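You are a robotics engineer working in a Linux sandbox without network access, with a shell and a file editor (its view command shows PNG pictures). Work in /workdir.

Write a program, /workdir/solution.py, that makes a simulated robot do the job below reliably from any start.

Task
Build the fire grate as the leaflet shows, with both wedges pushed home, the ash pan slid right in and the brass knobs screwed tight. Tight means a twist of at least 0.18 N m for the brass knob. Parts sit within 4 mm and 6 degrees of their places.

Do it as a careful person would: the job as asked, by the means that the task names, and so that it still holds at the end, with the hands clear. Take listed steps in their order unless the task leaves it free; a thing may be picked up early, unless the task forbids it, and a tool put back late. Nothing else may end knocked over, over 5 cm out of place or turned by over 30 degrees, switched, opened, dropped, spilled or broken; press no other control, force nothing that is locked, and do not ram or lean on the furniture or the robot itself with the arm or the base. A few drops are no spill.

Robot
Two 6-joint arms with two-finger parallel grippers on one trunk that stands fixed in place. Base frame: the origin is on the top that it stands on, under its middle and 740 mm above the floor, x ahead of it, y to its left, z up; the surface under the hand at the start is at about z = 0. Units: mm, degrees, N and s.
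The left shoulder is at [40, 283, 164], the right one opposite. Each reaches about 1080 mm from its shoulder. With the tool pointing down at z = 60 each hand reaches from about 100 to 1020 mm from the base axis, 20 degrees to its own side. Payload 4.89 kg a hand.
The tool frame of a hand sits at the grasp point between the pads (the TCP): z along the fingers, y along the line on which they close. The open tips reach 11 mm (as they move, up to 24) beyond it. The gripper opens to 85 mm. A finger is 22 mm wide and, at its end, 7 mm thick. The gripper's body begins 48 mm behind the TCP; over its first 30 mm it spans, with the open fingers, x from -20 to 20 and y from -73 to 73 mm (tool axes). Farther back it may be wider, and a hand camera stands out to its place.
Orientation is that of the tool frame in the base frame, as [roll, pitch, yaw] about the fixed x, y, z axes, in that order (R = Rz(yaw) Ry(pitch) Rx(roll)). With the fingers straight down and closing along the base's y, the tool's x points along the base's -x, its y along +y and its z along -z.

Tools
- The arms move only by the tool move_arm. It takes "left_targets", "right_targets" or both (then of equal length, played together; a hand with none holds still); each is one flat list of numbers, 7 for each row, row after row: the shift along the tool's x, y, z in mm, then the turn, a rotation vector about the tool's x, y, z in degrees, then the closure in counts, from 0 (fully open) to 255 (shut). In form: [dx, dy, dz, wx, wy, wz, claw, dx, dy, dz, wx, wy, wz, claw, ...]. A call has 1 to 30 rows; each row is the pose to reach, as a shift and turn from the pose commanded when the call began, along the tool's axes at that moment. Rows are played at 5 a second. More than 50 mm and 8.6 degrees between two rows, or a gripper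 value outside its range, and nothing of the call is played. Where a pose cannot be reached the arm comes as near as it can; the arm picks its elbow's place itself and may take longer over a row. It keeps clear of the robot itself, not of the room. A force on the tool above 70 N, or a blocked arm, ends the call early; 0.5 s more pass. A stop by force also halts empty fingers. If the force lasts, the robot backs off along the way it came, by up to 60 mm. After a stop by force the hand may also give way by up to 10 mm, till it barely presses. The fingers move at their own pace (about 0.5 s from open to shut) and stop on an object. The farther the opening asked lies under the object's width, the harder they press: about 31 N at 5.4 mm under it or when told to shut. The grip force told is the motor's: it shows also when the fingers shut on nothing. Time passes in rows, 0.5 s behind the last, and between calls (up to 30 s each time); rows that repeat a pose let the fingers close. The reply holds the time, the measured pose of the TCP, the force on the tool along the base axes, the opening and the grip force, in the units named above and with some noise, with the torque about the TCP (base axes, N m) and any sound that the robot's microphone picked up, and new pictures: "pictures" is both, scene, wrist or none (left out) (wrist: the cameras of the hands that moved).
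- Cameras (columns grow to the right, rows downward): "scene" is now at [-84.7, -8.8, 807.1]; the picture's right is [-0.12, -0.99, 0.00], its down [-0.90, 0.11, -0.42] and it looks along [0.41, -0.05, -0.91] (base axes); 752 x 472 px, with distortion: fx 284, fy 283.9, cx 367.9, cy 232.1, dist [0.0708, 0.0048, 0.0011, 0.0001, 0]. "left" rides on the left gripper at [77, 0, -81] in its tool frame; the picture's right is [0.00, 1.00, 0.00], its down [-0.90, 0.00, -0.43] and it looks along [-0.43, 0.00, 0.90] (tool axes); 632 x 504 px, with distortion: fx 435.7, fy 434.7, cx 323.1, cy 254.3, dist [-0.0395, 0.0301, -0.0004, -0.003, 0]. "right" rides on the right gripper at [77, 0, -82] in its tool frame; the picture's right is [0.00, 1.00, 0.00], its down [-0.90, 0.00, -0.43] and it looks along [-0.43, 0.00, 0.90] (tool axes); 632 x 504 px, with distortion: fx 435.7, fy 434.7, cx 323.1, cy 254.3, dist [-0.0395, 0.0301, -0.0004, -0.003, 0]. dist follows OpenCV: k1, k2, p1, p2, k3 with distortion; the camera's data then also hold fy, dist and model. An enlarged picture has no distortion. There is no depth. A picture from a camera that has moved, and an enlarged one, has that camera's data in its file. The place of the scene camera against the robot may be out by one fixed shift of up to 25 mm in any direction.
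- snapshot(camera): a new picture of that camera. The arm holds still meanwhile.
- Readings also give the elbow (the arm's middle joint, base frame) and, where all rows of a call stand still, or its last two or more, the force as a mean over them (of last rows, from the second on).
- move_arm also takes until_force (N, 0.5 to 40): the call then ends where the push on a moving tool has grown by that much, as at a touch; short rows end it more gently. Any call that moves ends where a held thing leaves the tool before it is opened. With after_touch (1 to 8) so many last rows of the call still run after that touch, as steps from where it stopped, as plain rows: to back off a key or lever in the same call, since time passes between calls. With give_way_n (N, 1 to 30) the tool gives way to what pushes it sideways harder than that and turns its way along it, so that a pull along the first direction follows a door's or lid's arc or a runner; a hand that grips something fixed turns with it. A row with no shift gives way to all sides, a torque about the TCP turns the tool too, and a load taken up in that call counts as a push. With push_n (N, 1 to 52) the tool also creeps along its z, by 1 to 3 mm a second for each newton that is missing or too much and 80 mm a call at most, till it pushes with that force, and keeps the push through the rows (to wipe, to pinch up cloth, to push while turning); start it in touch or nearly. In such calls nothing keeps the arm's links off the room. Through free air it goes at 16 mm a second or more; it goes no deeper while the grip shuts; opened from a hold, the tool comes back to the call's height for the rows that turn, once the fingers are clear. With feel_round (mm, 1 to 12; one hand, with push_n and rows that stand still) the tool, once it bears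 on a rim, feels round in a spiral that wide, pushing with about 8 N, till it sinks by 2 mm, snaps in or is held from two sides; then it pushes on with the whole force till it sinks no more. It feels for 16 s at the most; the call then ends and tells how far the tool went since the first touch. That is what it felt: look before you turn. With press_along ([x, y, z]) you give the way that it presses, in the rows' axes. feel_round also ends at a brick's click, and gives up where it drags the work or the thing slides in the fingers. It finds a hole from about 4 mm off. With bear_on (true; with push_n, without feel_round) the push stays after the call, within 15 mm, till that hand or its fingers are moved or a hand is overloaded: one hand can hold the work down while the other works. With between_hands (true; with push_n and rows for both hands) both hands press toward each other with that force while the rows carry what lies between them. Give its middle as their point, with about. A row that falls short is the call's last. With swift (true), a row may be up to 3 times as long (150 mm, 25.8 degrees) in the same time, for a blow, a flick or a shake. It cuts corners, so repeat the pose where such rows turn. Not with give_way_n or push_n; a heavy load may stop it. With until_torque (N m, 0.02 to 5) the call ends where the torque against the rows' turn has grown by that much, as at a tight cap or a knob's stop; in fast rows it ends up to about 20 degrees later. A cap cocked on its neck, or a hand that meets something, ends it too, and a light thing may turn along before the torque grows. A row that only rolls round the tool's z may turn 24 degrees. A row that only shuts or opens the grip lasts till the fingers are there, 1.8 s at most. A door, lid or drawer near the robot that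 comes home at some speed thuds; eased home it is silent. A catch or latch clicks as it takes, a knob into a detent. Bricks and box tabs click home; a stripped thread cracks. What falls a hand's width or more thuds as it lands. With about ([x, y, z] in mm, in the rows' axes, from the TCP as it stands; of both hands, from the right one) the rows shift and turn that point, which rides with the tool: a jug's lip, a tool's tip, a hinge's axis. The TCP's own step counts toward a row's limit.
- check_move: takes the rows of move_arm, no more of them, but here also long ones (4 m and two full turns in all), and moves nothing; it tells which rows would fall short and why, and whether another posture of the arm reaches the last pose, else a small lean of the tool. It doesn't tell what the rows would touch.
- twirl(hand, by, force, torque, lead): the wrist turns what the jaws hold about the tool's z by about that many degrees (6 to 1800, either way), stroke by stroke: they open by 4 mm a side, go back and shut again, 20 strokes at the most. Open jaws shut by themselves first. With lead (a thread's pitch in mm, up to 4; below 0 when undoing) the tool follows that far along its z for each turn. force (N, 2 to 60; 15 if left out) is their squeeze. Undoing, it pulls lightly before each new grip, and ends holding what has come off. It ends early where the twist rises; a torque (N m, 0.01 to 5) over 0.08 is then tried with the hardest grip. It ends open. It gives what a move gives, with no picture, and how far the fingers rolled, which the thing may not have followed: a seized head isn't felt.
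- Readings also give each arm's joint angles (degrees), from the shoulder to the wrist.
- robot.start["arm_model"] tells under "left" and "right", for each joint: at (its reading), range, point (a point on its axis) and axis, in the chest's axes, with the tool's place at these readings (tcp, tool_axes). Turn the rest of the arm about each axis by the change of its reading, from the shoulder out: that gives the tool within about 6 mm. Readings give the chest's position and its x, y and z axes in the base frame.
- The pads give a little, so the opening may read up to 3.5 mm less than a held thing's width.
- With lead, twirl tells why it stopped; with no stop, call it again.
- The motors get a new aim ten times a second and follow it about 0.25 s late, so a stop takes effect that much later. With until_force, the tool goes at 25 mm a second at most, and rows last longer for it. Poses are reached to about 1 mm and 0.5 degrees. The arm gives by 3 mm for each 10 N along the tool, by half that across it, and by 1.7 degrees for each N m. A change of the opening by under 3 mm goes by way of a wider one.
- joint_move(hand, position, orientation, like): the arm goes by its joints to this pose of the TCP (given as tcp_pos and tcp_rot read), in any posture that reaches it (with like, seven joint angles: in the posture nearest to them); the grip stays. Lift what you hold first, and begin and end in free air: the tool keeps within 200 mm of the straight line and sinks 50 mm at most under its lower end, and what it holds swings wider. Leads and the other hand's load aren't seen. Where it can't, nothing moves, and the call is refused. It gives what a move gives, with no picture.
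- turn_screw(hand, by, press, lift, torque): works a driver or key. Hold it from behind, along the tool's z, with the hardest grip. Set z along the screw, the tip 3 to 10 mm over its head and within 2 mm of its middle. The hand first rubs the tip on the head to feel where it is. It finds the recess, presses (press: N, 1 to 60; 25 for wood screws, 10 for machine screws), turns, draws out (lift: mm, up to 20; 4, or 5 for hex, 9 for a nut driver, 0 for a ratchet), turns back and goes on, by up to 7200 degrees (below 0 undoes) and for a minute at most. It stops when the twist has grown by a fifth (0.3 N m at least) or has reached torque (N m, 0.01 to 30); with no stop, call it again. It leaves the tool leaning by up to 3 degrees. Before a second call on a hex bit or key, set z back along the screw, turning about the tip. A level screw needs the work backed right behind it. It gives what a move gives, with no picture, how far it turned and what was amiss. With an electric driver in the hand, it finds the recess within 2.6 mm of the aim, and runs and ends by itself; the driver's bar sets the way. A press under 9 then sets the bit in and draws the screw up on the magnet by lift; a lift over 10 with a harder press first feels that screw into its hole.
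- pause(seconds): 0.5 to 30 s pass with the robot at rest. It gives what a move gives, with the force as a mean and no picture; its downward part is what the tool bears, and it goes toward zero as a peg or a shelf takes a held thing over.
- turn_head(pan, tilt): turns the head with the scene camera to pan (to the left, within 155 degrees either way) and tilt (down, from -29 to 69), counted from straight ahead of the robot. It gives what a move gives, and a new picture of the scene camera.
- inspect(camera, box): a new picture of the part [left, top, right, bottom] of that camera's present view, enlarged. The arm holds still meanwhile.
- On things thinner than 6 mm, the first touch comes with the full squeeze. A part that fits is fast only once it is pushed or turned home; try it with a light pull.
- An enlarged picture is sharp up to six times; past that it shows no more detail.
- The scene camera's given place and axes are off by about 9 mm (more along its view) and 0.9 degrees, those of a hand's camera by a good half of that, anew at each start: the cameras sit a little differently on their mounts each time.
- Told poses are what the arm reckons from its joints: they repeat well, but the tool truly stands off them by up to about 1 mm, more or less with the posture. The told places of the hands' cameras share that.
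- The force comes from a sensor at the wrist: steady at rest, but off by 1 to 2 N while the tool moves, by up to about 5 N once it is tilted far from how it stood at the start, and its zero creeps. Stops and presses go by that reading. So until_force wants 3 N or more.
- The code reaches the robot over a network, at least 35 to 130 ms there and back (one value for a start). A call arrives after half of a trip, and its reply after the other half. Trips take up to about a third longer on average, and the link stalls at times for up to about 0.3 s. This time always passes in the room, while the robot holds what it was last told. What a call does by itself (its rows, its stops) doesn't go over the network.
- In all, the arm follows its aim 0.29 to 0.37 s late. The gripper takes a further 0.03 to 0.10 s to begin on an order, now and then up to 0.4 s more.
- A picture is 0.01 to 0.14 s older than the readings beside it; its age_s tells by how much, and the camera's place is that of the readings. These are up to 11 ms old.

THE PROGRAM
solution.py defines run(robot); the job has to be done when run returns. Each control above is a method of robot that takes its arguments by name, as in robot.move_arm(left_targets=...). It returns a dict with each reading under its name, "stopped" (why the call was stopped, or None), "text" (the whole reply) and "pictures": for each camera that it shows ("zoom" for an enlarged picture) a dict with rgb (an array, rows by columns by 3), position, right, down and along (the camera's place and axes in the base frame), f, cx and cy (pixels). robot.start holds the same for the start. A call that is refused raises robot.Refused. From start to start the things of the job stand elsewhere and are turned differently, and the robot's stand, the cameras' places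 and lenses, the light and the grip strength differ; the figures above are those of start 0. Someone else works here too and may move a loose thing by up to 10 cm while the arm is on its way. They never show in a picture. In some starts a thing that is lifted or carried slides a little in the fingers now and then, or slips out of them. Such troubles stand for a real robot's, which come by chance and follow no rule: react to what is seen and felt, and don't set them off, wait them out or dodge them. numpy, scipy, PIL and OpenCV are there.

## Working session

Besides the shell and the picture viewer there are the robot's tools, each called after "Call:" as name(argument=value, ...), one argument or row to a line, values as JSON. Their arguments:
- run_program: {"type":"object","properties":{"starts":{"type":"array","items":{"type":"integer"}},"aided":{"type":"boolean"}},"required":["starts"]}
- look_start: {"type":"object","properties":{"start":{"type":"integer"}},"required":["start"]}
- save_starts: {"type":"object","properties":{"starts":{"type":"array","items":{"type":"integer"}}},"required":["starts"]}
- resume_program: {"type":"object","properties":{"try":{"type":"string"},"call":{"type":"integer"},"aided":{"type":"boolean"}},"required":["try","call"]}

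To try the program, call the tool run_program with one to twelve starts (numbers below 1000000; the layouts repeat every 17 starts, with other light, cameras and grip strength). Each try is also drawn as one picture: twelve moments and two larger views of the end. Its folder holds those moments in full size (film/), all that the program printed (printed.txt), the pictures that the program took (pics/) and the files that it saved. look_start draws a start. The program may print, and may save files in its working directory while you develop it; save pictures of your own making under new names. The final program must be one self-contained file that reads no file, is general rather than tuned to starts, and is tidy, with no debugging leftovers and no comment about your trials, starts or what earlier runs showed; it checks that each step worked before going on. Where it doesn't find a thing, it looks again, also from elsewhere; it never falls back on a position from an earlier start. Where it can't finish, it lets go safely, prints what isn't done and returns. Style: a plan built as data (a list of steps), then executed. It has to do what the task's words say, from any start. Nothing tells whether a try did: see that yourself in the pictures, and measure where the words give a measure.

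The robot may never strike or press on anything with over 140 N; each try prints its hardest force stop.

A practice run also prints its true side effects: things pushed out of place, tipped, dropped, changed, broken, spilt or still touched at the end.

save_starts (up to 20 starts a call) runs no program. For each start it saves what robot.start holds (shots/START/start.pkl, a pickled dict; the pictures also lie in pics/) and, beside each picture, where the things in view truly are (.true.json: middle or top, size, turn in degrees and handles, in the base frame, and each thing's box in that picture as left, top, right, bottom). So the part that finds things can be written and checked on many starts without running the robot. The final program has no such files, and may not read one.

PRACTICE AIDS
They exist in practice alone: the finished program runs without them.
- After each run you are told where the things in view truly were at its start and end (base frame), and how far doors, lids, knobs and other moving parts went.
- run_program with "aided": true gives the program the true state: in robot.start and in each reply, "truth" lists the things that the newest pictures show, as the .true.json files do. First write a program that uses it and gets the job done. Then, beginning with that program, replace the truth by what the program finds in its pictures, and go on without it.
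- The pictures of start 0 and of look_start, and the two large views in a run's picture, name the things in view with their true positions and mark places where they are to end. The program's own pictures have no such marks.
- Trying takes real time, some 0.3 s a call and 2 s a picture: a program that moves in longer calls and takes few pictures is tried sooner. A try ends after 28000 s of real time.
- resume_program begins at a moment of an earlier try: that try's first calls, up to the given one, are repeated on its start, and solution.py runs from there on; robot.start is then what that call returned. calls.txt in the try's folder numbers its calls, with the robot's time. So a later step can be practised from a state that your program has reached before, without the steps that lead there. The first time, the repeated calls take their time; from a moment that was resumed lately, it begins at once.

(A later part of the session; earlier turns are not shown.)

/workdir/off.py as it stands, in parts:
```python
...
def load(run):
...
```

Call:
run_program(
  starts=[155,156,157,158,159,160,161,162,163,164,165,166],
)

```text
start 155: the program ran to its end; ended at 1575 s after 630 calls; force stops 0; side effects: none; picture: runs/045_start155/film.png
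truly, at the start (base frame, mm): grate frame middle [395.0, 59.0, 44.0], turned -89.0 degrees; grate bar middle [70.0, 199.0, 20.0], turned 89.0 degrees; grate bar middle [198.0, 408.0, 20.0], turned 126.0 degrees; grate bar middle [287.0, 258.0, 20.0], turned -12.0 degrees; grate bar middle [173.0, 119.0, 20.0], turned 138.0 degrees; grate bar middle [156.0, 10.0, 20.0], turned 174.0 degrees; flat keeper middle [429.0, -464.0, 4.0], turned -178.0 degrees; bright wedge middle [367.0, -183.0, 9.0], turned 123.0 degrees; front post middle [445.0, -306.0, 69.0], turned -90.0 degrees; bright wedge middle [364.0, -284.0, 9.0], turned -65.0 degrees; front post middle [445.0, -364.0, 69.0], turned -90.0 degrees; plain rail middle [250.0, -297.0, 6.0], turned -73.0 degrees; twisted rail middle [112.0, -190.0, 6.0], turned 78.0 degrees; arched fireback middle [515.0, -260.0, 54.0], turned -90.0 degrees; ash pan middle [515.0, 415.0, 14.0], turned -84.0 degrees; brass knob middle [425.0, -126.0, 17.0], turned 178.0 degrees
truly, at the end (base frame, mm): grate frame middle [395.0, 59.0, 44.0], turned -89.0 degrees; grate bar middle [400.0, 90.0, 63.0], turned -179.0 degrees; grate bar middle [400.0, 59.0, 63.0], turned 1.0 degrees; grate bar middle [402.0, -35.0, 63.0], turned -179.0 degrees; grate bar middle [401.0, 28.0, 63.0], turned -179.0 degrees; grate bar middle [400.0, 152.0, 63.0], turned 1.0 degrees; grate bar middle [399.0, 121.0, 63.0], turned -179.0 degrees; grate bar middle [402.0, -4.0, 63.0], turned -179.0 degrees; flat keeper middle [401.0, 59.0, 62.0], turned -89.0 degrees; bright wedge middle [399.0, 182.0, 75.0], turned 91.0 degrees; front post middle [305.0, -64.0, 83.0], turned -93.0 degrees; bright wedge middle [403.0, -64.0, 75.0], turned -89.0 degrees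; front post middle [302.0, 180.0, 83.0], turned -3.0 degrees; plain rail middle [303.0, 58.0, 86.0], turned -89.0 degrees; twisted rail middle [304.0, 58.0, 132.0], turned -89.0 degrees; arched fireback middle [493.0, 61.0, 86.0], turned -89.0 degrees
bar 1: 0.6 mm from its place
bar 7: 0.4 mm from its place
bar 2: 0.3 mm from its place
bar 6: 0.3 mm from its place
bar 3: 0.4 mm from its place
bar 5: 0.5 mm from its place
bar 4: 0.6 mm from its place
keeper: 0.8 mm from its place
left wedge in: 2.6 mm from its place
left wedge home: 2.7 mm from its place
right wedge in: 2.5 mm from its place
right wedge home: 2.4 mm from its place
fireback: 0.3 mm from its place
ash pan in: 49.0 mm from its place
ash pan home: 0.8 mm from its place
left post: 0.1 mm from its place
right post: 0.5 mm from its place
Trouble: the plain rail did not come up (stopped in row 11 (left hand): the held thing left the tool; the commanded pose is now the measured one)
plain rail: 0.6 mm from its place
twisted rail: 0.7 mm from its place
left knob in: 4.2 mm from its place
left knob home: 0.3 mm from its place
right knob in: 4.7 mm from its place
right knob home: 0.2 mm from its place
The grate is built.

start 156: the program ran to its end; ended at 1612 s after 634 calls; force stops 0; side effects: none; picture: runs/045_start156/film.png
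truly, at the start (base frame, mm): grate frame middle [409.0, -27.0, 44.0], turned -87.0 degrees; grate bar middle [293.0, 332.0, 20.0], turned -2.0 degrees; grate bar middle [118.0, 264.0, 20.0], turned -178.0 degrees; grate bar middle [284.0, 422.0, 20.0], turned 146.0 degrees; grate bar middle [323.0, 250.0, 20.0], turned -9.0 degrees; grate bar middle [224.0, -28.0, 20.0], turned -61.0 degrees; grate bar middle [263.0, 175.0, 20.0], turned 12.0 degrees; grate bar middle [126.0, 85.0, 20.0], turned 166.0 degrees; flat keeper middle [302.0, -384.0, 4.0], turned -89.0 degrees; bright wedge middle [421.0, -286.0, 9.0], turned 88.0 degrees; front post middle [445.0, -406.0, 69.0], turned -90.0 degrees; bright wedge middle [389.0, -378.0, 9.0], turned 137.0 degrees; front post middle [445.0, -464.0, 69.0], turned -90.0 degrees; plain rail middle [199.0, -363.0, 6.0], turned -82.0 degrees; twisted rail middle [76.0, -221.0, 6.0], turned -95.0 degrees; arched fireback middle [515.0, -360.0, 54.0], turned -90.0 degrees
truly, at the end (base frame, mm): grate frame middle [409.0, -27.0, 44.0], turned -87.0 degrees; grate bar middle [409.0, 66.0, 63.0], turned 3.0 degrees; grate bar middle [416.0, -58.0, 63.0], turned -177.0 degrees; grate bar middle [413.0, 4.0, 63.0], turned -177.0 degrees; grate bar middle [411.0, 35.0, 63.0], turned 3.0 degrees; grate bar middle [417.0, -89.0, 63.0], turned 3.0 degrees; grate bar middle [419.0, -120.0, 63.0], turned 3.0 degrees; grate bar middle [414.0, -27.0, 63.0], turned 3.0 degrees; flat keeper middle [414.0, -27.0, 62.0], turned -87.0 degrees; bright wedge middle [421.0, -151.0, 75.0], turned -87.0 degrees; front post middle [311.0, 90.0, 83.0], turned -90.0 degrees; bright wedge middle [408.0, 96.0, 75.0], turned 93.0 degrees; front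 post middle [323.0, -154.0, 83.0], turned -90.0 degrees; plain rail middle [318.0, -32.0, 86.0], turned -87.0 degrees; twisted rail middle [317.0, -31.0, 132.0], turned 93.0 degrees; arched fireback middle [507.0, -22.0, 86.0], turned -87.0 degrees
bar 1: 0.5 mm from its place
bar 7: 0.4 mm from its place
bar 2: 0.2 mm from its place
bar 6: 0.3 mm from its place
Trouble: the left arm ended 116 mm short (stopped in row 9 (left hand): the held thing left the tool; the commanded pose is now the measured one)
bar 3: 0.3 mm from its place
bar 5: 0.5 mm from its place
bar 4: 0.4 mm from its place
keeper: 0.5 mm from its place
left wedge in: 2.5 mm from its place
left wedge home: 2.4 mm from its place
right wedge in: 2.1 mm from its place
right wedge home: 2.1 mm from its place
fireback: 0.3 mm from its place
ash pan in: 47.0 mm from its place
ash pan home: 1.1 mm from its place
left post: 0.5 mm from its place
right post: 0.4 mm from its place
plain rail: 0.1 mm from its place
twisted rail: 0.0 mm from its place
left knob in: 5.2 mm from its place
left knob home: 0.2 mm from its place
right knob in: 4.5 mm from its place
right knob home: 0.5 mm from its place
The grate is built.

start 157: the program ran to its end; ended at 1629 s after 644 calls; force stops 0; side effects: none; picture: runs/045_start157/film.png
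truly, at the start (base frame, mm): grate frame middle [323.0, -69.0, 44.0], turned 9.0 degrees; grate bar middle [240.0, 467.0, 20.0], turned -171.0 degrees; grate bar middle [95.0, 303.0, 20.0], turned -178.0 degrees; grate bar middle [232.0, 124.0, 20.0], turned 176.0 degrees; grate bar middle [222.0, 255.0, 20.0], turned 2.0 degrees; grate bar middle [287.0, 211.0, 20.0], turned 7.0 degrees; grate bar middle [266.0, 172.0, 20.0], turned -1.0 degrees; grate bar middle [462.0, 138.0, 20.0], turned 17.0 degrees; flat keeper middle [317.0, -488.0, 4.0], turned 98.0 degrees; bright wedge middle [346.0, -294.0, 9.0], turned -113.0 degrees; front post middle [445.0, -406.0, 69.0], turned -90.0 degrees; bright wedge middle [397.0, -382.0, 9.0], turned -97.0 degrees; front post middle [445.0, -464.0, 69.0], turned -90.0 degrees; plain rail middle [260.0, -370.0, 6.0], turned -90.0 degrees; twisted rail middle [185.0, -382.0, 6.0], turned -85.0 degrees; arched fireback middle [515.0, -360.0, 54.0], turned -90.0 degrees
truly, at the end (base frame, mm): grate frame middle [323.0, -69.0, 44.0], turned 9.0 degrees; grate bar middle [354.0, -59.0, 63.0], turned 99.0 degrees; grate bar middle [323.0, -64.0, 63.0], turned 99.0 degrees; grate bar middle [261.0, -73.0, 63.0], turned 99.0 degrees; grate bar middle [292.0, -68.0, 63.0], turned 99.0 degrees; grate bar middle [384.0, -55.0, 63.0], turned -81.0 degrees; grate bar middle [415.0, -50.0, 63.0], turned -81.0 degrees; grate bar middle [230.0, -78.0, 63.0], turned 99.0 degrees; flat keeper middle [323.0, -63.0, 62.0], turned -171.0 degrees; bright wedge middle [200.0, -82.0, 75.0], turned -171.0 degrees; front post middle [216.0, -178.0, 83.0], turned 7.0 degrees; bright wedge middle [445.0, -45.0, 75.0], turned 8.0 degrees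; front post middle [458.0, -141.0, 83.0], turned 7.0 degrees; plain rail middle [337.0, -160.0, 86.0], turned 9.0 degrees; twisted rail middle [337.0, -160.0, 132.0], turned -171.0 degrees; arched fireback middle [309.0, 29.0, 86.0], turned 9.0 degrees
bar 1: 0.3 mm from its place
bar 7: 0.4 mm from its place
bar 2: 0.3 mm from its place
bar 6: 0.6 mm from its place
bar 3: 0.3 mm from its place
bar 5: 0.5 mm from its place
bar 4: 0.4 mm from its place
keeper: 0.4 mm from its place
left wedge in: 2.0 mm from its place
left wedge home: 2.0 mm from its place
right wedge in: 1.1 mm from its place
right wedge home: 2.1 mm from its place
fireback: 0.6 mm from its place
ash pan in: 45.6 mm from its place
ash pan home: 1.0 mm from its place
left post: 0.6 mm from its place
right post: 0.3 mm from its place
plain rail: 1.2 mm from its place
Trouble: the fingers met something on their way to the twisted rail
twisted rail: 1.3 mm from its place
left knob in: 4.3 mm from its place
left knob home: 0.3 mm from its place
right knob in: 4.5 mm from its place
right knob home: 0.7 mm from its place
The grate is built.

start 158: the program ran to its end; ended at 1558 s after 604 calls; force stops 0; side effects: none; picture: runs/045_start158/film.png
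truly, at the start (base frame, mm): grate frame middle [364.0, 57.0, 44.0], turned -89.0 degrees; grate bar middle [333.0, 384.0, 20.0], turned 26.0 degrees; grate bar middle [136.0, 70.0, 20.0], turned -63.0 degrees; grate bar middle [280.0, 312.0, 20.0], turned 3.0 degrees; grate bar middle [109.0, 207.0, 20.0], turned -1.0 degrees; grate bar middle [440.0, 332.0, 20.0], turned -93.0 degrees; flat keeper middle [262.0, -246.0, 4.0], turned -91.0 degrees; bright wedge middle [314.0, -138.0, 9.0], turned -122.0 degrees; front post middle [395.0, -306.0, 69.0], turned -90.0 degrees; bright wedge middle [312.0, -341.0, 9.0], turned 112.0 degrees; front post middle [395.0, -364.0, 69.0], turned -90.0 degrees; plain rail middle [215.0, -229.0, 6.0], turned 91.0 degrees; twisted rail middle [144.0, -264.0, 6.0], turned -91.0 degrees; arched fireback middle [465.0, -260.0, 54.0], turned -90.0 degrees; ash pan middle [571.0, 362.0, 14.0], turned 80.0 degrees; brass knob middle [415.0, -118.0, 17.0], turned -85.0 degrees
truly, at the end (base frame, mm): grate frame middle [364.0, 57.0, 44.0], turned -89.0 degrees; grate bar middle [367.0, 150.0, 63.0], turned -179.0 degrees; grate bar middle [369.0, 88.0, 63.0], turned 1.0 degrees; grate bar middle [372.0, -36.0, 63.0], turned 1.0 degrees; grate bar middle [370.0, 26.0, 63.0], turned 1.0 degrees; grate bar middle [371.0, -5.0, 63.0], turned 1.0 degrees; grate bar middle [369.0, 57.0, 63.0], turned 1.0 degrees; grate bar middle [369.0, 119.0, 63.0], turned -179.0 degrees; flat keeper middle [369.0, 57.0, 62.0], turned -89.0 degrees; bright wedge middle [366.0, 180.0, 75.0], turned 92.0 degrees; front post middle [275.0, -67.0, 83.0], turned -93.0 degrees; bright wedge middle [372.0, -67.0, 75.0], turned -89.0 degrees; front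 post middle [270.0, 177.0, 83.0], turned -3.0 degrees; plain rail middle [272.0, 55.0, 86.0], turned -89.0 degrees; twisted rail middle [272.0, 55.0, 132.0], turned -89.0 degrees; arched fireback middle [462.0, 59.0, 86.0], turned -89.0 degrees
bar 1: 0.5 mm from its place
bar 7: 0.7 mm from its place
bar 2: 0.4 mm from its place
bar 6: 0.4 mm from its place
bar 3: 0.5 mm from its place
bar 5: 0.4 mm from its place
bar 4: 0.6 mm from its place
keeper: 0.4 mm from its place
left wedge in: 3.3 mm from its place
left wedge home: 2.6 mm from its place
right wedge in: 2.1 mm from its place
right wedge home: 1.9 mm from its place
fireback: 0.3 mm from its place
ash pan in: 46.8 mm from its place
ash pan home: 1.1 mm from its place
left post: 0.3 mm from its place
right post: 0.1 mm from its place
plain rail: 0.2 mm from its place
twisted rail: 0.8 mm from its place
left knob in: 4.7 mm from its place
left knob home: 0.4 mm from its place
right knob in: 4.7 mm from its place
right knob home: 0.2 mm from its place
The grate is built.

start 159: the program ran to its end; ended at 1931 s after 737 calls; force stops 0; side effects: none; picture: runs/045_start159/film.png
truly, at the start (base frame, mm): grate frame middle [300.0, 67.0, 44.0], turned -3.0 degrees; grate bar middle [286.0, 535.0, 20.0], turned 0.0 degrees; grate bar middle [227.0, 483.0, 20.0], turned 7.0 degrees; grate bar middle [244.0, 347.0, 20.0], turned -31.0 degrees; grate bar middle [159.0, 626.0, 20.0], turned -46.0 degrees; grate bar middle [350.0, 341.0, 20.0], turned -82.0 degrees; grate bar middle [87.0, 258.0, 20.0], turned 50.0 degrees; grate bar middle [291.0, 222.0, 20.0], turned -180.0 degrees; flat keeper middle [254.0, -205.0, 4.0], turned -83.0 degrees; bright wedge middle [346.0, -158.0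, 9.0], turned 29.0 degrees; front post middle [395.0, -256.0, 69.0], turned -90.0 degrees; bright wedge middle [326.0, -324.0, 9.0], turned -38.0 degrees; front post middle [395.0, -314.0, 69.0], turned -90.0 degrees; plain rail middle [44.0, -279.0, 6.0], turned -172.0 degrees; twisted rail middle [91.0, 4.0, 6.0], turned 91.0 degrees; arched fireback middle [465.0, -210.0, 54.0], turned -90.0 degrees
truly, at the end (base frame, mm): grate frame middle [300.0, 67.0, 44.0], turned -3.0 degrees; grate bar middle [394.0, 66.0, 63.0], turned -93.0 degrees; grate bar middle [270.0, 74.0, 63.0], turned -93.0 degrees; grate bar middle [363.0, 68.0, 63.0], turned -93.0 degrees; grate bar middle [301.0, 72.0, 63.0], turned -94.0 degrees; grate bar middle [239.0, 75.0, 63.0], turned -94.0 degrees; grate bar middle [331.0, 71.0, 63.0], turned 87.0 degrees; grate bar middle [208.0, 77.0, 63.0], turned 86.0 degrees; flat keeper middle [301.0, 72.0, 62.0], turned 176.0 degrees; bright wedge middle [177.0, 79.0, 75.0], turned 176.0 degrees; front post middle [417.0, -32.0, 83.0], turned -7.0 degrees; bright wedge middle [424.0, 65.0, 75.0], turned -3.0 degrees; front post middle [173.0, -18.0, 83.0], turned -7.0 degrees; plain rail middle [295.0, -25.0, 86.0], turned 177.0 degrees; twisted rail middle [295.0, -25.0, 132.0], turned 177.0 degrees; arched fireback middle [307.0, 165.0, 86.0], turned -4.0 degrees
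Trouble: the bar did not come up (stopped in row 12 (left hand): the held thing left the tool; the commanded pose is now the measured one)
bar 1: 0.4 mm from its place
Trouble: the left arm ended 63 mm short (stopped in row 11 (left hand): the held thing left the tool; the commanded pose is now the measured one)
bar 7: 0.3 mm from its place
bar 2: 0.4 mm from its place
bar 6: 0.5 mm from its place
bar 3: 0.4 mm from its place
bar 5: 0.6 mm from its place
bar 4: 0.3 mm from its place
Trouble: the fingers met something on their way to the keeper
keeper: 0.4 mm from its place
left wedge in: 2.3 mm from its place
left wedge home: 2.3 mm from its place
right wedge in: 2.6 mm from its place
right wedge home: 2.4 mm from its place
fireback: 0.7 mm from its place
ash pan in: 46.9 mm from its place
ash pan home: 1.0 mm from its place
left post: 0.5 mm from its place
Trouble: the right arm ended 227 mm short (stopped in row 1 (right hand): the held thing left the tool; the commanded pose is now the measured one)
right post: 0.3 mm from its place
plain rail: 0.4 mm from its place
twisted rail: 0.6 mm from its place
left knob in: 4.3 mm from its place
left knob home: 0.1 mm from its place
right knob in: 4.8 mm from its place
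right knob home: 0.1 mm from its place
The grate is built.

start 160: the program ran to its end; ended at 1648 s after 602 calls; force stops 0; side effects: none; picture: runs/045_start160/film.png
truly, at the start (base frame, mm): grate frame middle [407.0, -47.0, 44.0], turned -96.0 degrees; grate bar middle [233.0, 395.0, 20.0], turned -179.0 degrees; grate bar middle [136.0, 44.0, 20.0], turned -123.0 degrees; grate bar middle [249.0, 331.0, 20.0], turned -20.0 degrees; grate bar middle [113.0, 215.0, 20.0], turned -146.0 degrees; grate bar middle [399.0, 470.0, 20.0], turned 17.0 degrees; grate bar middle [314.0, 150.0, 20.0], turned 0.0 degrees; grate bar middle [285.0, 122.0, 20.0], turned 0.0 degrees; flat keeper middle [310.0, -371.0, 4.0], turned -90.0 degrees; bright wedge middle [384.0, -237.0, 9.0], turned -32.0 degrees; front post middle [445.0, -406.0, 69.0], turned -90.0 degrees; bright wedge middle [438.0, -306.0, 9.0], turned -120.0 degrees; front post middle [445.0, -464.0, 69.0], turned -90.0 degrees; plain rail middle [247.0, -417.0, 6.0], turned -86.0 degrees; twisted rail middle [147.0, -228.0, 6.0], turned 74.0 degrees; arched fireback middle [515.0, -360.0, 54.0], turned -90.0 degrees
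truly, at the end (base frame, mm): grate frame middle [407.0, -47.0, 44.0], turned -96.0 degrees; grate bar middle [418.0, 14.0, 63.0], turned -6.0 degrees; grate bar middle [422.0, 45.0, 63.0], turned 174.0 degrees; grate bar middle [403.0, -140.0, 63.0], turned -6.0 degrees; grate bar middle [408.0, -79.0, 63.0], turned 174.0 degrees; grate bar middle [412.0, -48.0, 63.0], turned -6.0 degrees; grate bar middle [406.0, -110.0, 63.0], turned -6.0 degrees; grate bar middle [415.0, -17.0, 63.0], turned -6.0 degrees; flat keeper middle [413.0, -48.0, 62.0], turned -96.0 degrees; bright wedge middle [425.0, 74.0, 75.0], turned 85.0 degrees; front post middle [329.0, 84.0, 83.0], turned -100.0 degrees; bright wedge middle [399.0, -170.0, 75.0], turned -96.0 degrees; front post middle [303.0, -159.0, 83.0], turned -99.0 degrees; plain rail middle [316.0, -37.0, 86.0], turned -96.0 degrees; twisted rail middle [316.0, -38.0, 132.0], turned 84.0 degrees; arched fireback middle [505.0, -57.0, 86.0], turned -96.0 degrees
bar 1: 0.4 mm from its place
bar 7: 0.4 mm from its place
bar 2: 0.6 mm from its place
bar 6: 0.1 mm from its place
bar 3: 0.1 mm from its place
bar 5: 0.4 mm from its place
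bar 4: 0.3 mm from its place
keeper: 0.5 mm from its place
left wedge in: 1.8 mm from its place
left wedge home: 2.8 mm from its place
right wedge in: 2.7 mm from its place
right wedge home: 2.7 mm from its place
fireback: 0.4 mm from its place
ash pan in: 47.1 mm from its place
ash pan home: 0.9 mm from its place
left post: 0.3 mm from its place
right post: 0.3 mm from its place
plain rail: 0.9 mm from its place
twisted rail: 0.4 mm from its place
left knob in: 4.2 mm from its place
left knob home: 0.3 mm from its place
right knob in: 4.8 mm from its place
right knob home: 0.4 mm from its place
The grate is built.

start 161: the program ran to its end; ended at 1500 s after 610 calls; force stops 0; side effects: none; picture: runs/045_start161/film.png
truly, at the start (base frame, mm): grate frame middle [380.0, 52.0, 44.0], turned -84.0 degrees; grate bar middle [430.0, 532.0, 20.0], turned 177.0 degrees; grate bar middle [263.0, 273.0, 20.0], turned -13.0 degrees; grate bar middle [331.0, 381.0, 20.0], turned -7.0 degrees; grate bar middle [336.0, 449.0, 20.0], turned -3.0 degrees; grate bar middle [123.0, 167.0, 20.0], turned 47.0 degrees; grate bar middle [285.0, 222.0, 20.0], turned 0.0 degrees; flat keeper middle [299.0, -280.0, 4.0], turned -85.0 degrees; bright wedge middle [392.0, -158.0, 9.0], turned -65.0 degrees; front post middle [445.0, -306.0, 69.0], turned -90.0 degrees; bright wedge middle [380.0, -265.0, 9.0], turned 96.0 degrees; front post middle [445.0, -364.0, 69.0], turned -90.0 degrees; plain rail middle [158.0, -397.0, 6.0], turned -91.0 degrees; twisted rail middle [176.0, -83.0, 6.0], turned 104.0 degrees; arched fireback middle [515.0, -260.0, 54.0], turned -90.0 degrees; ash pan middle [564.0, 366.0, 14.0], turned 157.0 degrees
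truly, at the end (base frame, mm): grate frame middle [380.0, 52.0, 44.0], turned -85.0 degrees; grate bar middle [385.0, 53.0, 63.0], turned -175.0 degrees; grate bar middle [391.0, -9.0, 63.0], turned 5.0 degrees; grate bar middle [376.0, 146.0, 63.0], turned 5.0 degrees; grate bar middle [379.0, 115.0, 63.0], turned 5.0 degrees; grate bar middle [394.0, -40.0, 63.0], turned -174.0 degrees; grate bar middle [382.0, 84.0, 63.0], turned 6.0 degrees; grate bar middle [388.0, 22.0, 63.0], turned 5.0 degrees; flat keeper middle [385.0, 53.0, 62.0], turned -84.0 degrees; bright wedge middle [374.0, 176.0, 75.0], turned 95.0 degrees; front post middle [300.0, -78.0, 83.0], turned -88.0 degrees; bright wedge middle [397.0, -70.0, 75.0], turned -85.0 degrees; front post middle [277.0, 165.0, 83.0], turned 2.0 degrees; plain rail middle [288.0, 43.0, 86.0], turned 96.0 degrees; twisted rail middle [288.0, 44.0, 132.0], turned 95.0 degrees; arched fireback middle [477.0, 62.0, 86.0], turned -85.0 degrees
bar 1: 0.6 mm from its place
bar 7: 0.2 mm from its place
bar 2: 0.5 mm from its place
bar 6: 0.5 mm from its place
bar 3: 0.3 mm from its place
bar 5: 0.1 mm from its place
bar 4: 0.6 mm from its place
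keeper: 0.4 mm from its place
left wedge in: 2.6 mm from its place
left wedge home: 2.6 mm from its place
right wedge in: 1.8 mm from its place
right wedge home: 2.7 mm from its place
fireback: 0.6 mm from its place
ash pan in: 47.3 mm from its place
ash pan home: 1.0 mm from its place
left post: 0.3 mm from its place
right post: 0.3 mm from its place
plain rail: 0.4 mm from its place
twisted rail: 0.5 mm from its place
left knob in: 4.6 mm from its place
left knob home: 0.3 mm from its place
right knob in: 4.3 mm from its place
right knob home: 0.4 mm from its place
The grate is built.

start 162: the program ran to its end; ended at 1518 s after 607 calls; force stops 0; side effects: none; picture: runs/045_start162/film.png
truly, at the start (base frame, mm): grate frame middle [378.0, 42.0, 44.0], turned -90.0 degrees; grate bar middle [308.0, 417.0, 20.0], turned 56.0 degrees; grate bar middle [159.0, 244.0, 20.0], turned -83.0 degrees; grate bar middle [415.0, 373.0, 20.0], turned -110.0 degrees; grate bar middle [274.0, 319.0, 20.0], turned -3.0 degrees; grate bar middle [310.0, 255.0, 20.0], turned 4.0 degrees; grate bar middle [311.0, 212.0, 20.0], turned 8.0 degrees; flat keeper middle [303.0, -282.0, 4.0], turned -92.0 degrees; bright wedge middle [358.0, -211.0, 9.0], turned 86.0 degrees; front post middle [445.0, -306.0, 69.0], turned -90.0 degrees; bright wedge middle [373.0, -333.0, 9.0], turned 3.0 degrees; front post middle [445.0, -364.0, 69.0], turned -90.0 degrees; plain rail middle [101.0, -183.0, 6.0], turned 63.0 degrees; twisted rail middle [234.0, -96.0, 6.0], turned 94.0 degrees; arched fireback middle [515.0, -260.0, 54.0], turned -90.0 degrees; ash pan middle [592.0, 437.0, 14.0], turned 55.0 degrees
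truly, at the end (base frame, mm): grate frame middle [378.0, 42.0, 44.0], turned -90.0 degrees; grate bar middle [383.0, 42.0, 63.0], turned 179.0 degrees; grate bar middle [383.0, 103.0, 63.0], turned 0.0 degrees; grate bar middle [383.0, 73.0, 63.0], turned 0.0 degrees; grate bar middle [383.0, -52.0, 63.0], turned 180.0 degrees; grate bar middle [383.0, -21.0, 63.0], turned 0.0 degrees; grate bar middle [384.0, 135.0, 63.0], turned 0.0 degrees; grate bar middle [384.0, 11.0, 63.0], turned 0.0 degrees; flat keeper middle [383.0, 42.0, 62.0], turned -90.0 degrees; bright wedge middle [384.0, 165.0, 75.0], turned 90.0 degrees; front post middle [286.0, -80.0, 83.0], turned -94.0 degrees; bright wedge middle [383.0, -81.0, 75.0], turned -90.0 degrees; front post middle [287.0, 164.0, 83.0], turned -4.0 degrees; plain rail middle [286.0, 42.0, 86.0], turned -90.0 degrees; twisted rail middle [287.0, 43.0, 132.0], turned 90.0 degrees; arched fireback middle [476.0, 41.0, 86.0], turned -90.0 degrees
bar 1: 0.7 mm from its place
bar 7: 0.3 mm from its place
bar 2: 0.3 mm from its place
bar 6: 0.3 mm from its place
bar 3: 0.3 mm from its place
bar 5: 0.6 mm from its place
bar 4: 0.2 mm from its place
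keeper: 0.4 mm from its place
left wedge in: 2.4 mm from its place
left wedge home: 2.5 mm from its place
right wedge in: 3.0 mm from its place
right wedge home: 3.0 mm from its place
fireback: 0.2 mm from its place
ash pan in: 48.3 mm from its place
ash pan home: 1.2 mm from its place
left post: 0.3 mm from its place
right post: 0.3 mm from its place
plain rail: 0.6 mm from its place
twisted rail: 0.2 mm from its place
left knob in: 4.4 mm from its place
left knob home: 0.4 mm from its place
right knob in: 4.6 mm from its place
right knob home: 0.1 mm from its place
The grate is built.

start 163: the program ran to its end; ended at 1426 s after 572 calls; force stops 0; side effects: none; picture: runs/045_start163/film.png
truly, at the start (base frame, mm): grate frame middle [400.0, 72.0, 44.0], turned -91.0 degrees; grate bar middle [311.0, 527.0, 20.0], turned 135.0 degrees; grate bar middle [292.0, 419.0, 20.0], turned -11.0 degrees; grate bar middle [492.0, 233.0, 20.0], turned 179.0 degrees; grate bar middle [237.0, 245.0, 20.0], turned -97.0 degrees; grate bar middle [425.0, 389.0, 20.0], turned 88.0 degrees; grate bar middle [138.0, 16.0, 20.0], turned 167.0 degrees; grate bar middle [114.0, 252.0, 20.0], turned 54.0 degrees; flat keeper middle [390.0, -375.0, 4.0], turned 86.0 degrees; bright wedge middle [467.0, -178.0, 9.0], turned -125.0 degrees; front post middle [445.0, -306.0, 69.0], turned -90.0 degrees; bright wedge middle [218.0, -265.0, 9.0], turned 96.0 degrees; front post middle [445.0, -364.0, 69.0], turned -90.0 degrees; plain rail middle [295.0, -270.0, 6.0], turned -91.0 degrees; twisted rail middle [153.0, -169.0, 6.0], turned -78.0 degrees; arched fireback middle [515.0, -260.0, 54.0], turned -90.0 degrees
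truly, at the end (base frame, mm): grate frame middle [400.0, 72.0, 44.0], turned -91.0 degrees; grate bar middle [404.0, -22.0, 63.0], turned -1.0 degrees; grate bar middle [404.0, 10.0, 63.0], turned -1.0 degrees; grate bar middle [404.0, 40.0, 63.0], turned 179.0 degrees; grate bar middle [406.0, 134.0, 63.0], turned -1.0 degrees; grate bar middle [406.0, 165.0, 63.0], turned -1.0 degrees; grate bar middle [405.0, 102.0, 63.0], turned 179.0 degrees; grate bar middle [405.0, 72.0, 63.0], turned 179.0 degrees; flat keeper middle [405.0, 71.0, 62.0], turned 89.0 degrees; bright wedge middle [403.0, -52.0, 75.0], turned -91.0 degrees; front post middle [307.0, -49.0, 83.0], turned -94.0 degrees; bright wedge middle [406.0, 195.0, 75.0], turned 89.0 degrees; front post middle [309.0, 195.0, 83.0], turned -4.0 degrees; plain rail middle [308.0, 72.0, 86.0], turned -91.0 degrees; twisted rail middle [308.0, 73.0, 132.0], turned -90.0 degrees; arched fireback middle [498.0, 71.0, 86.0], turned -91.0 degrees
bar 1: 0.4 mm from its place
bar 7: 0.3 mm from its place
bar 2: 0.1 mm from its place
bar 6: 0.4 mm from its place
bar 3: 0.3 mm from its place
bar 5: 0.3 mm from its place
bar 4: 0.7 mm from its place
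keeper: 0.5 mm from its place
left wedge in: 2.4 mm from its place
left wedge home: 2.4 mm from its place
right wedge in: 1.9 mm from its place
right wedge home: 2.7 mm from its place
fireback: 0.8 mm from its place
ash pan in: 47.7 mm from its place
ash pan home: 0.6 mm from its place
left post: 0.4 mm from its place
right post: 0.1 mm from its place
plain rail: 0.7 mm from its place
twisted rail: 0.1 mm from its place
left knob in: 4.3 mm from its place
left knob home: 0.3 mm from its place
right knob in: 4.4 mm from its place
right knob home: 0.2 mm from its place
The grate is built.

start 164: the program ran to its end; ended at 1756 s after 690 calls; force stops 0; side effects: none; picture: runs/045_start164/film.png
truly, at the start (base frame, mm): grate frame middle [370.0, -50.0, 44.0], turned -90.0 degrees; grate bar middle [298.0, 253.0, 20.0], turned 175.0 degrees; grate bar middle [380.0, 478.0, 20.0], turned 20.0 degrees; grate bar middle [301.0, 293.0, 20.0], turned 1.0 degrees; grate bar middle [144.0, 41.0, 20.0], turned -60.0 degrees; grate bar middle [287.0, 158.0, 20.0], turned 0.0 degrees; grate bar middle [228.0, 366.0, 20.0], turned 23.0 degrees; grate bar middle [225.0, 43.0, 20.0], turned -96.0 degrees; flat keeper middle [306.0, -374.0, 4.0], turned -89.0 degrees; bright wedge middle [389.0, -219.0, 9.0], turned -156.0 degrees; front post middle [445.0, -406.0, 69.0], turned -90.0 degrees; bright wedge middle [390.0, -379.0, 9.0], turned -95.0 degrees; front post middle [445.0, -464.0, 69.0], turned -90.0 degrees; plain rail middle [260.0, -370.0, 6.0], turned -90.0 degrees; twisted rail middle [178.0, -389.0, 6.0], turned -103.0 degrees; arched fireback middle [515.0, -360.0, 54.0], turned -90.0 degrees
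truly, at the end (base frame, mm): grate frame middle [370.0, -50.0, 44.0], turned -90.0 degrees; grate bar middle [376.0, 44.0, 63.0], turned -180.0 degrees; grate bar middle [376.0, -50.0, 63.0], turned 0.0 degrees; grate bar middle [376.0, -142.0, 63.0], turned 0.0 degrees; grate bar middle [375.0, -19.0, 63.0], turned 0.0 degrees; grate bar middle [375.0, 13.0, 63.0], turned 0.0 degrees; grate bar middle [376.0, -80.0, 63.0], turned 0.0 degrees; grate bar middle [375.0, -112.0, 63.0], turned 0.0 degrees; flat keeper middle [375.0, -50.0, 62.0], turned -90.0 degrees; bright wedge middle [376.0, 74.0, 75.0], turned 89.0 degrees; front post middle [278.0, 72.0, 83.0], turned -3.0 degrees; bright wedge middle [375.0, -173.0, 75.0], turned -90.0 degrees; front post middle [278.0, -172.0, 83.0], turned -93.0 degrees; plain rail middle [278.0, -49.0, 86.0], turned -90.0 degrees; twisted rail middle [278.0, -50.0, 132.0], turned 90.0 degrees; arched fireback middle [469.0, -49.0, 86.0], turned -90.0 degrees
bar 1: 0.7 mm from its place
bar 7: 0.3 mm from its place
bar 2: 0.2 mm from its place
bar 6: 0.5 mm from its place
bar 3: 0.5 mm from its place
bar 5: 0.5 mm from its place
bar 4: 0.3 mm from its place
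keeper: 0.4 mm from its place
left wedge in: 2.0 mm from its place
left wedge home: 2.4 mm from its place
right wedge in: 1.9 mm from its place
right wedge home: 2.7 mm from its place
fireback: 0.9 mm from its place
Trouble: the fingers closed to 0.0 mm on the pan
ash pan in: 47.2 mm from its place
ash pan home: 0.9 mm from its place
left post: 0.3 mm from its place
right post: 0.3 mm from its place
plain rail: 0.4 mm from its place
twisted rail: 0.6 mm from its place
left knob in: 4.3 mm from its place
left knob home: 0.4 mm from its place
right knob in: 4.9 mm from its place
right knob home: 0.2 mm from its place
The grate is built.

start 165: the program ran to its end; ended at 1433 s after 577 calls; force stops 0; side effects: none; picture: runs/045_start165/film.png
truly, at the start (base frame, mm): grate frame middle [367.0, 32.0, 44.0], turned -89.0 degrees; grate bar middle [313.0, 434.0, 20.0], turned -178.0 degrees; grate bar middle [234.0, 543.0, 20.0], turned -160.0 degrees; grate bar middle [307.0, 400.0, 20.0], turned 1.0 degrees; grate bar middle [190.0, 132.0, 20.0], turned 82.0 degrees; grate bar middle [186.0, 322.0, 20.0], turned 94.0 degrees; grate bar middle [302.0, 353.0, 20.0], turned 10.0 degrees; grate bar middle [316.0, 274.0, 20.0], turned 22.0 degrees; flat keeper middle [307.0, -273.0, 4.0], turned -88.0 degrees; bright wedge middle [373.0, -179.0, 9.0], turned 136.0 degrees; front post middle [445.0, -306.0, 69.0], turned -90.0 degrees; bright wedge middle [395.0, -273.0, 9.0], turned -87.0 degrees; front post middle [445.0, -364.0, 69.0], turned -90.0 degrees; plain rail middle [254.0, -273.0, 6.0], turned -90.0 degrees; twisted rail middle [132.0, -179.0, 6.0], turned -65.0 degrees; arched fireback middle [515.0, -260.0, 54.0], turned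 -90.0 degrees
truly, at the end (base frame, mm): grate frame middle [367.0, 32.0, 44.0], turned -89.0 degrees; grate bar middle [372.0, 64.0, 63.0], turned -179.0 degrees; grate bar middle [373.0, -30.0, 63.0], turned 1.0 degrees; grate bar middle [372.0, 1.0, 63.0], turned 1.0 degrees; grate bar middle [371.0, 95.0, 63.0], turned -179.0 degrees; grate bar middle [372.0, 32.0, 63.0], turned -179.0 degrees; grate bar middle [374.0, -60.0, 63.0], turned 0.0 degrees; grate bar middle [371.0, 126.0, 63.0], turned 1.0 degrees; flat keeper middle [372.0, 33.0, 62.0], turned -89.0 degrees; bright wedge middle [370.0, 156.0, 75.0], turned 91.0 degrees; front post middle [277.0, -91.0, 83.0], turned -93.0 degrees; bright wedge middle [373.0, -91.0, 75.0], turned -90.0 degrees; front post middle [274.0, 153.0, 83.0], turned -3.0 degrees; plain rail middle [275.0, 31.0, 86.0], turned 91.0 degrees; twisted rail middle [275.0, 31.0, 132.0], turned -89.0 degrees; arched fireback middle [465.0, 34.0, 86.0], turned -89.0 degrees
bar 1: 0.3 mm from its place
bar 7: 0.4 mm from its place
bar 2: 0.2 mm from its place
bar 6: 0.3 mm from its place
bar 3: 0.2 mm from its place
bar 5: 0.6 mm from its place
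bar 4: 0.1 mm from its place
keeper: 0.3 mm from its place
left wedge in: 2.0 mm from its place
left wedge home: 2.0 mm from its place
right wedge in: 2.0 mm from its place
right wedge home: 2.8 mm from its place
fireback: 0.4 mm from its place
ash pan in: 45.4 mm from its place
ash pan home: 0.8 mm from its place
left post: 0.5 mm from its place
right post: 0.5 mm from its place
plain rail: 0.7 mm from its place
twisted rail: 0.4 mm from its place
left knob in: 5.3 mm from its place
left knob home: 0.5 mm from its place
right knob in: 4.5 mm from its place
right knob home: 0.1 mm from its place
The grate is built.

start 166: the program ran to its end; ended at 1508 s after 620 calls; force stops 0; side effects: none; picture: runs/045_start166/film.png
truly, at the start (base frame, mm): grate frame middle [334.0, 83.0, 44.0], turned 89.0 degrees; grate bar middle [157.0, 180.0, 20.0], turned -122.0 degrees; grate bar middle [282.0, 408.0, 20.0], turned -6.0 degrees; grate bar middle [332.0, 508.0, 20.0], turned -51.0 degrees; grate bar middle [286.0, 342.0, 20.0], turned -1.0 degrees; grate bar middle [265.0, 291.0, 20.0], turned -4.0 degrees; grate bar middle [509.0, 147.0, 20.0], turned -103.0 degrees; grate bar middle [129.0, -6.0, 20.0], turned 91.0 degrees; flat keeper middle [307.0, -265.0, 4.0], turned -89.0 degrees; bright wedge middle [380.0, -150.0, 9.0], turned -107.0 degrees; front post middle [445.0, -306.0, 69.0], turned -90.0 degrees; bright wedge middle [386.0, -313.0, 9.0], turned -104.0 degrees; front post middle [445.0, -364.0, 69.0], turned -90.0 degrees; plain rail middle [257.0, -262.0, 6.0], turned -88.0 degrees; twisted rail middle [135.0, -222.0, 6.0], turned 119.0 degrees; arched fireback middle [515.0, -260.0, 54.0], turned -90.0 degrees
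truly, at the end (base frame, mm): grate frame middle [334.0, 83.0, 44.0], turned 89.0 degrees; grate bar middle [329.0, 176.0, 63.0], turned 179.0 degrees; grate bar middle [328.0, 52.0, 63.0], turned -1.0 degrees; grate bar middle [327.0, -11.0, 63.0], turned 179.0 degrees; grate bar middle [330.0, 144.0, 63.0], turned 0.0 degrees; grate bar middle [328.0, 114.0, 63.0], turned 0.0 degrees; grate bar middle [328.0, 20.0, 63.0], turned 179.0 degrees; grate bar middle [328.0, 82.0, 63.0], turned 179.0 degrees; flat keeper middle [329.0, 82.0, 62.0], turned -91.0 degrees; bright wedge middle [327.0, -41.0, 75.0], turned -91.0 degrees; front post middle [427.0, 203.0, 83.0], turned -94.0 degrees; bright wedge middle [331.0, 206.0, 75.0], turned 90.0 degrees; front post middle [424.0, -41.0, 83.0], turned -93.0 degrees; plain rail middle [425.0, 81.0, 86.0], turned -91.0 degrees; twisted rail middle [425.0, 81.0, 132.0], turned 89.0 degrees; arched fireback middle [235.0, 84.0, 86.0], turned 89.0 degrees
bar 1: 0.5 mm from its place
bar 7: 0.3 mm from its place
bar 2: 0.1 mm from its place
bar 6: 0.5 mm from its place
bar 3: 0.5 mm from its place
bar 5: 0.5 mm from its place
bar 4: 0.5 mm from its place
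keeper: 0.3 mm from its place
left wedge in: 1.4 mm from its place
left wedge home: 2.6 mm from its place
right wedge in: 2.9 mm from its place
right wedge home: 2.9 mm from its place
fireback: 0.4 mm from its place
ash pan in: 46.9 mm from its place
ash pan home: 1.3 mm from its place
left post: 0.6 mm from its place
right post: 0.5 mm from its place
plain rail: 0.3 mm from its place
twisted rail: 0.7 mm from its place
left knob in: 4.4 mm from its place
left knob home: 0.4 mm from its place
right knob in: 4.1 mm from its place
right knob home: 0.4 mm from its place
The grate is built.
```

```bash
cd /workdir && cat endpics.py; python3 endpics.py 045; cat seq2.py; ls runs/045_start157 runs/045_start157/film
```

```text
import sys,glob,os,cv2,numpy as np,json
runs=sorted(glob.glob(f'runs/{sys.argv[1]}_*')); ims=[]
for r in runs:
    F=sorted(glob.glob(r+'/pics/*_zoom.png'),key=lambda f:int(os.path.basename(f).split('_')[0]))
    im=cv2.imread(F[-1]); h,w=im.shape[:2]; im=cv2.resize(im[:,w//2-int(h*.62):w//2+int(h*.62)],(496,400)); im=(255*(im/255.)**.7).astype(np.uint8)
    cv2.putText(im,r.split('start')[1]+' '+os.path.basename(F[-1])[:3],(5,22),0,.8,(0,0,255),2); ims.append(im)
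while len(ims)%4: ims.append(ims[0]*0)
cv2.imwrite('v/a.png',np.vstack([np.hstack(ims[i:i+4]) for i in range(0,len(ims),4)]))
import sys,glob,os,cv2,numpy as np
num=lambda f:int(os.path.basename(f).split('_')[0]); rows=[]
for a in sys.argv[1:]:
    r,n,k=a.split(':'); F=sorted(glob.glob(f'runs/{r}/pics/*.png'),key=num); i=[num(f) for f in F].index(int(n))-int(k); ims=[]
    for f in F[i:i+4]:
        im=cv2.resize(cv2.imread(f),(480,360)); im=(255*(im/255.)**.7).astype(np.uint8); cv2.putText(im,r[-3:]+' '+os.path.basename(f)[:-4],(5,22),0,.7,(0,0,255),2); ims.append(im)
    rows.append(np.hstack(ims))
cv2.imwrite('v/a.png',np.vstack(rows))
runs/045_start157:
calls.txt
film
film.png
pics
printed.txt
solution.py

runs/045_start157/film:
00_0s.png
01_43s.png
02_99s.png
03_180s.png
04_254s.png
05_358s.png
06_566s.png
07_779s.png
08_964s.png
09_1128s.png
10_1426s.png
11_1629s.png
```

View /workdir/v/a.png

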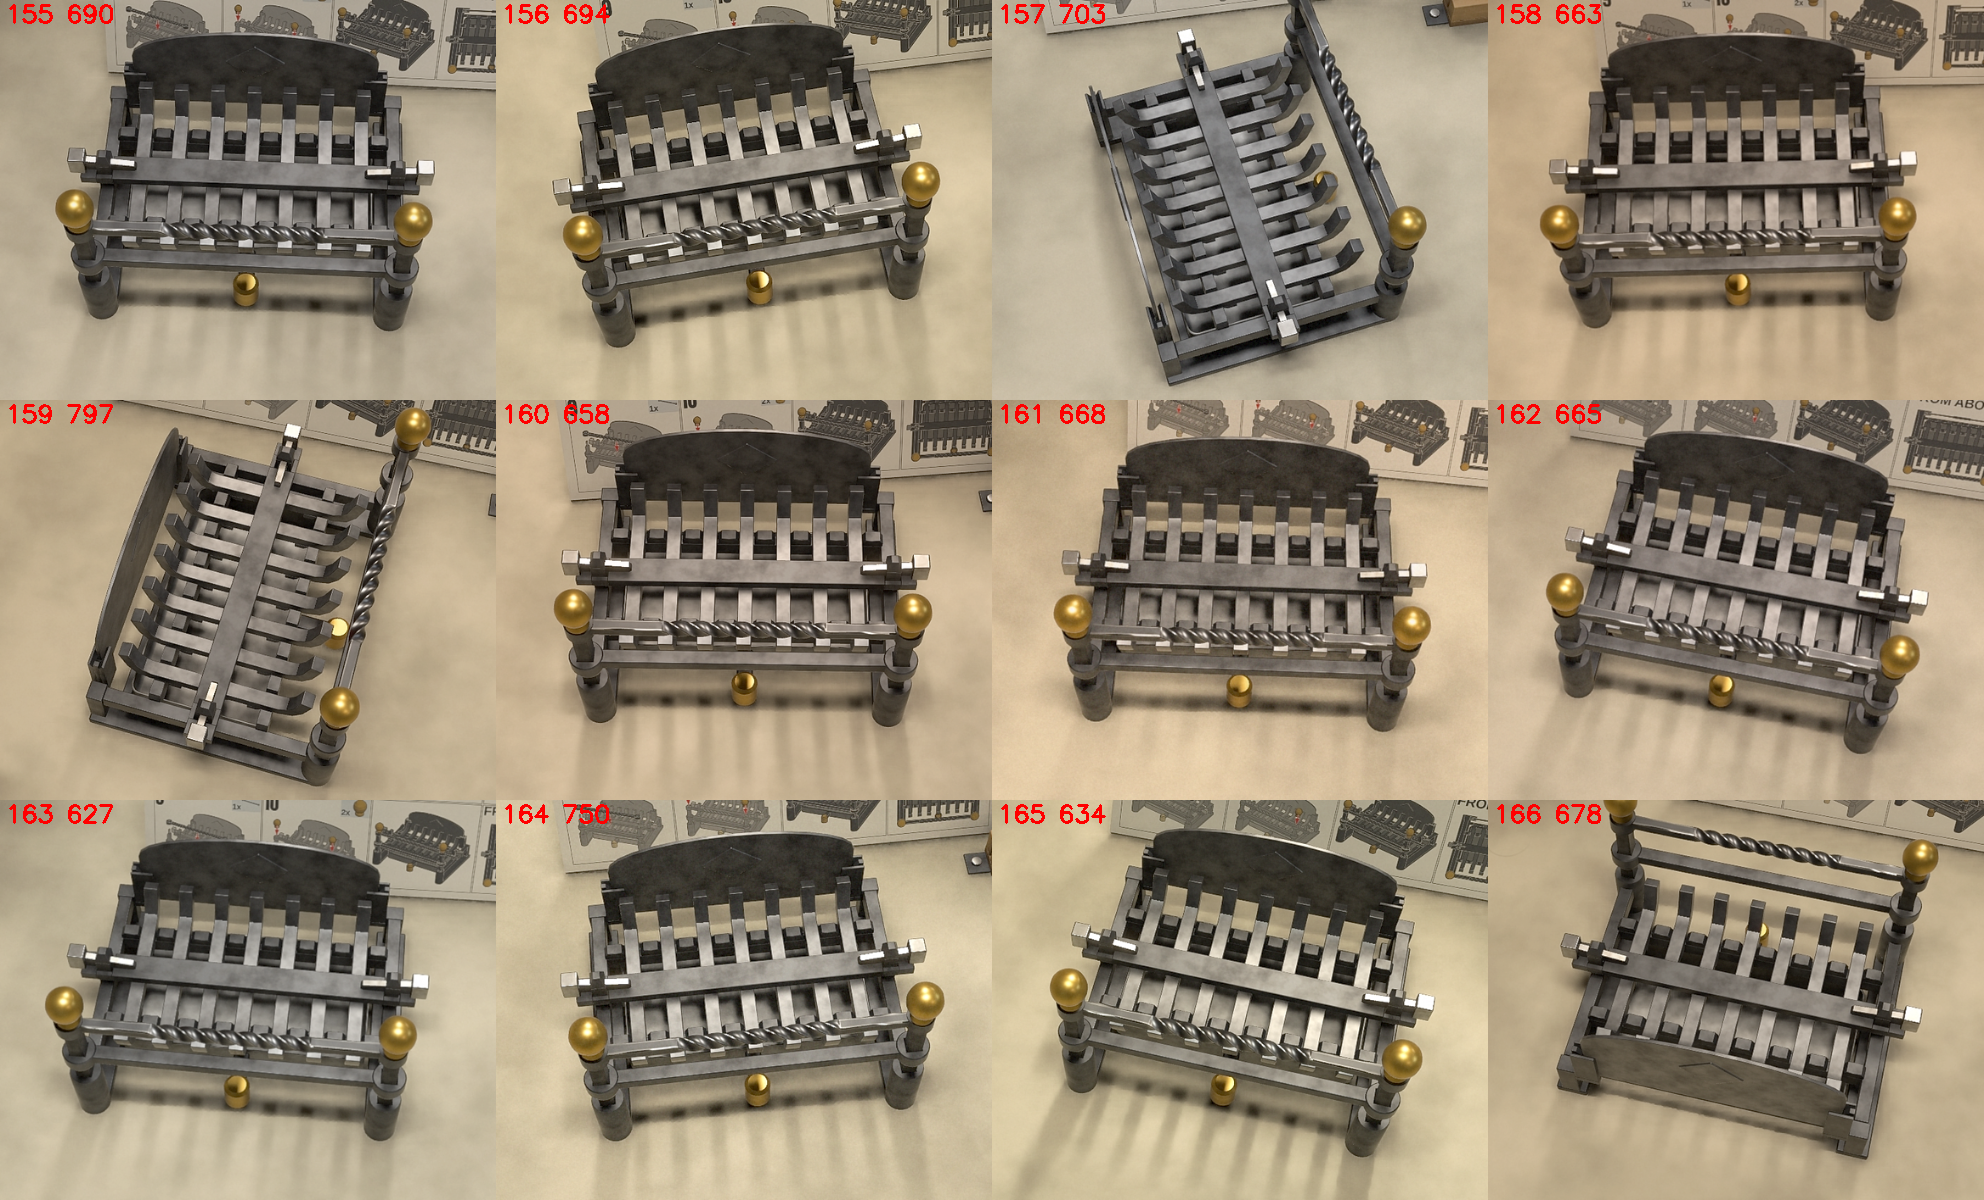

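```bash
cd /workdir && cat > t115.py <<'E'
import glob,os,json,cv2,numpy as np
num=lambda f:int(os.path.basename(f).split('_')[0])
for r in ('045_start157','045_start159','045_start164'):
    F=sorted(glob.glob(f'runs/{r}/pics/*.png'),key=num)
    Z=[(num(f),round(json.load(open(f[:-4]+'.json'))['f'])) for f in F if f.endswith('zoom.png') and json.load(open(f[:-4]+'.json'))['position'][2]>700]
    lf=[z for z in Z if z[0]<70]; print(r,lf)
    ref=min(z[1] for z in lf if z[0]>20 and True)
    print([z for z in Z if z[1]<800])
E
python3 t115.py
```

```text
045_start157 [(4, 916), (31, 1258), (32, 913), (33, 889), (34, 767), (35, 752), (36, 696)]
[(34, 767), (35, 752), (36, 696), (563, 700), (688, 700)]
045_start159 [(4, 893), (31, 1241), (32, 833), (33, 880), (34, 724), (35, 754), (36, 662)]
[(34, 724), (35, 754), (36, 662), (78, 659), (132, 659), (308, 659), (559, 659), (784, 659)]
045_start164 [(4, 936), (31, 1320), (32, 930), (33, 901), (34, 778), (35, 755), (36, 723)]
[(34, 778), (35, 755), (36, 723), (460, 698), (735, 698)]
```

```bash
cd /workdir && python3 seq2.py 045_start157:563:1 045_start159:308:1 045_start164:460:1 045_start157:688:-1
```

```text
(no output)
```

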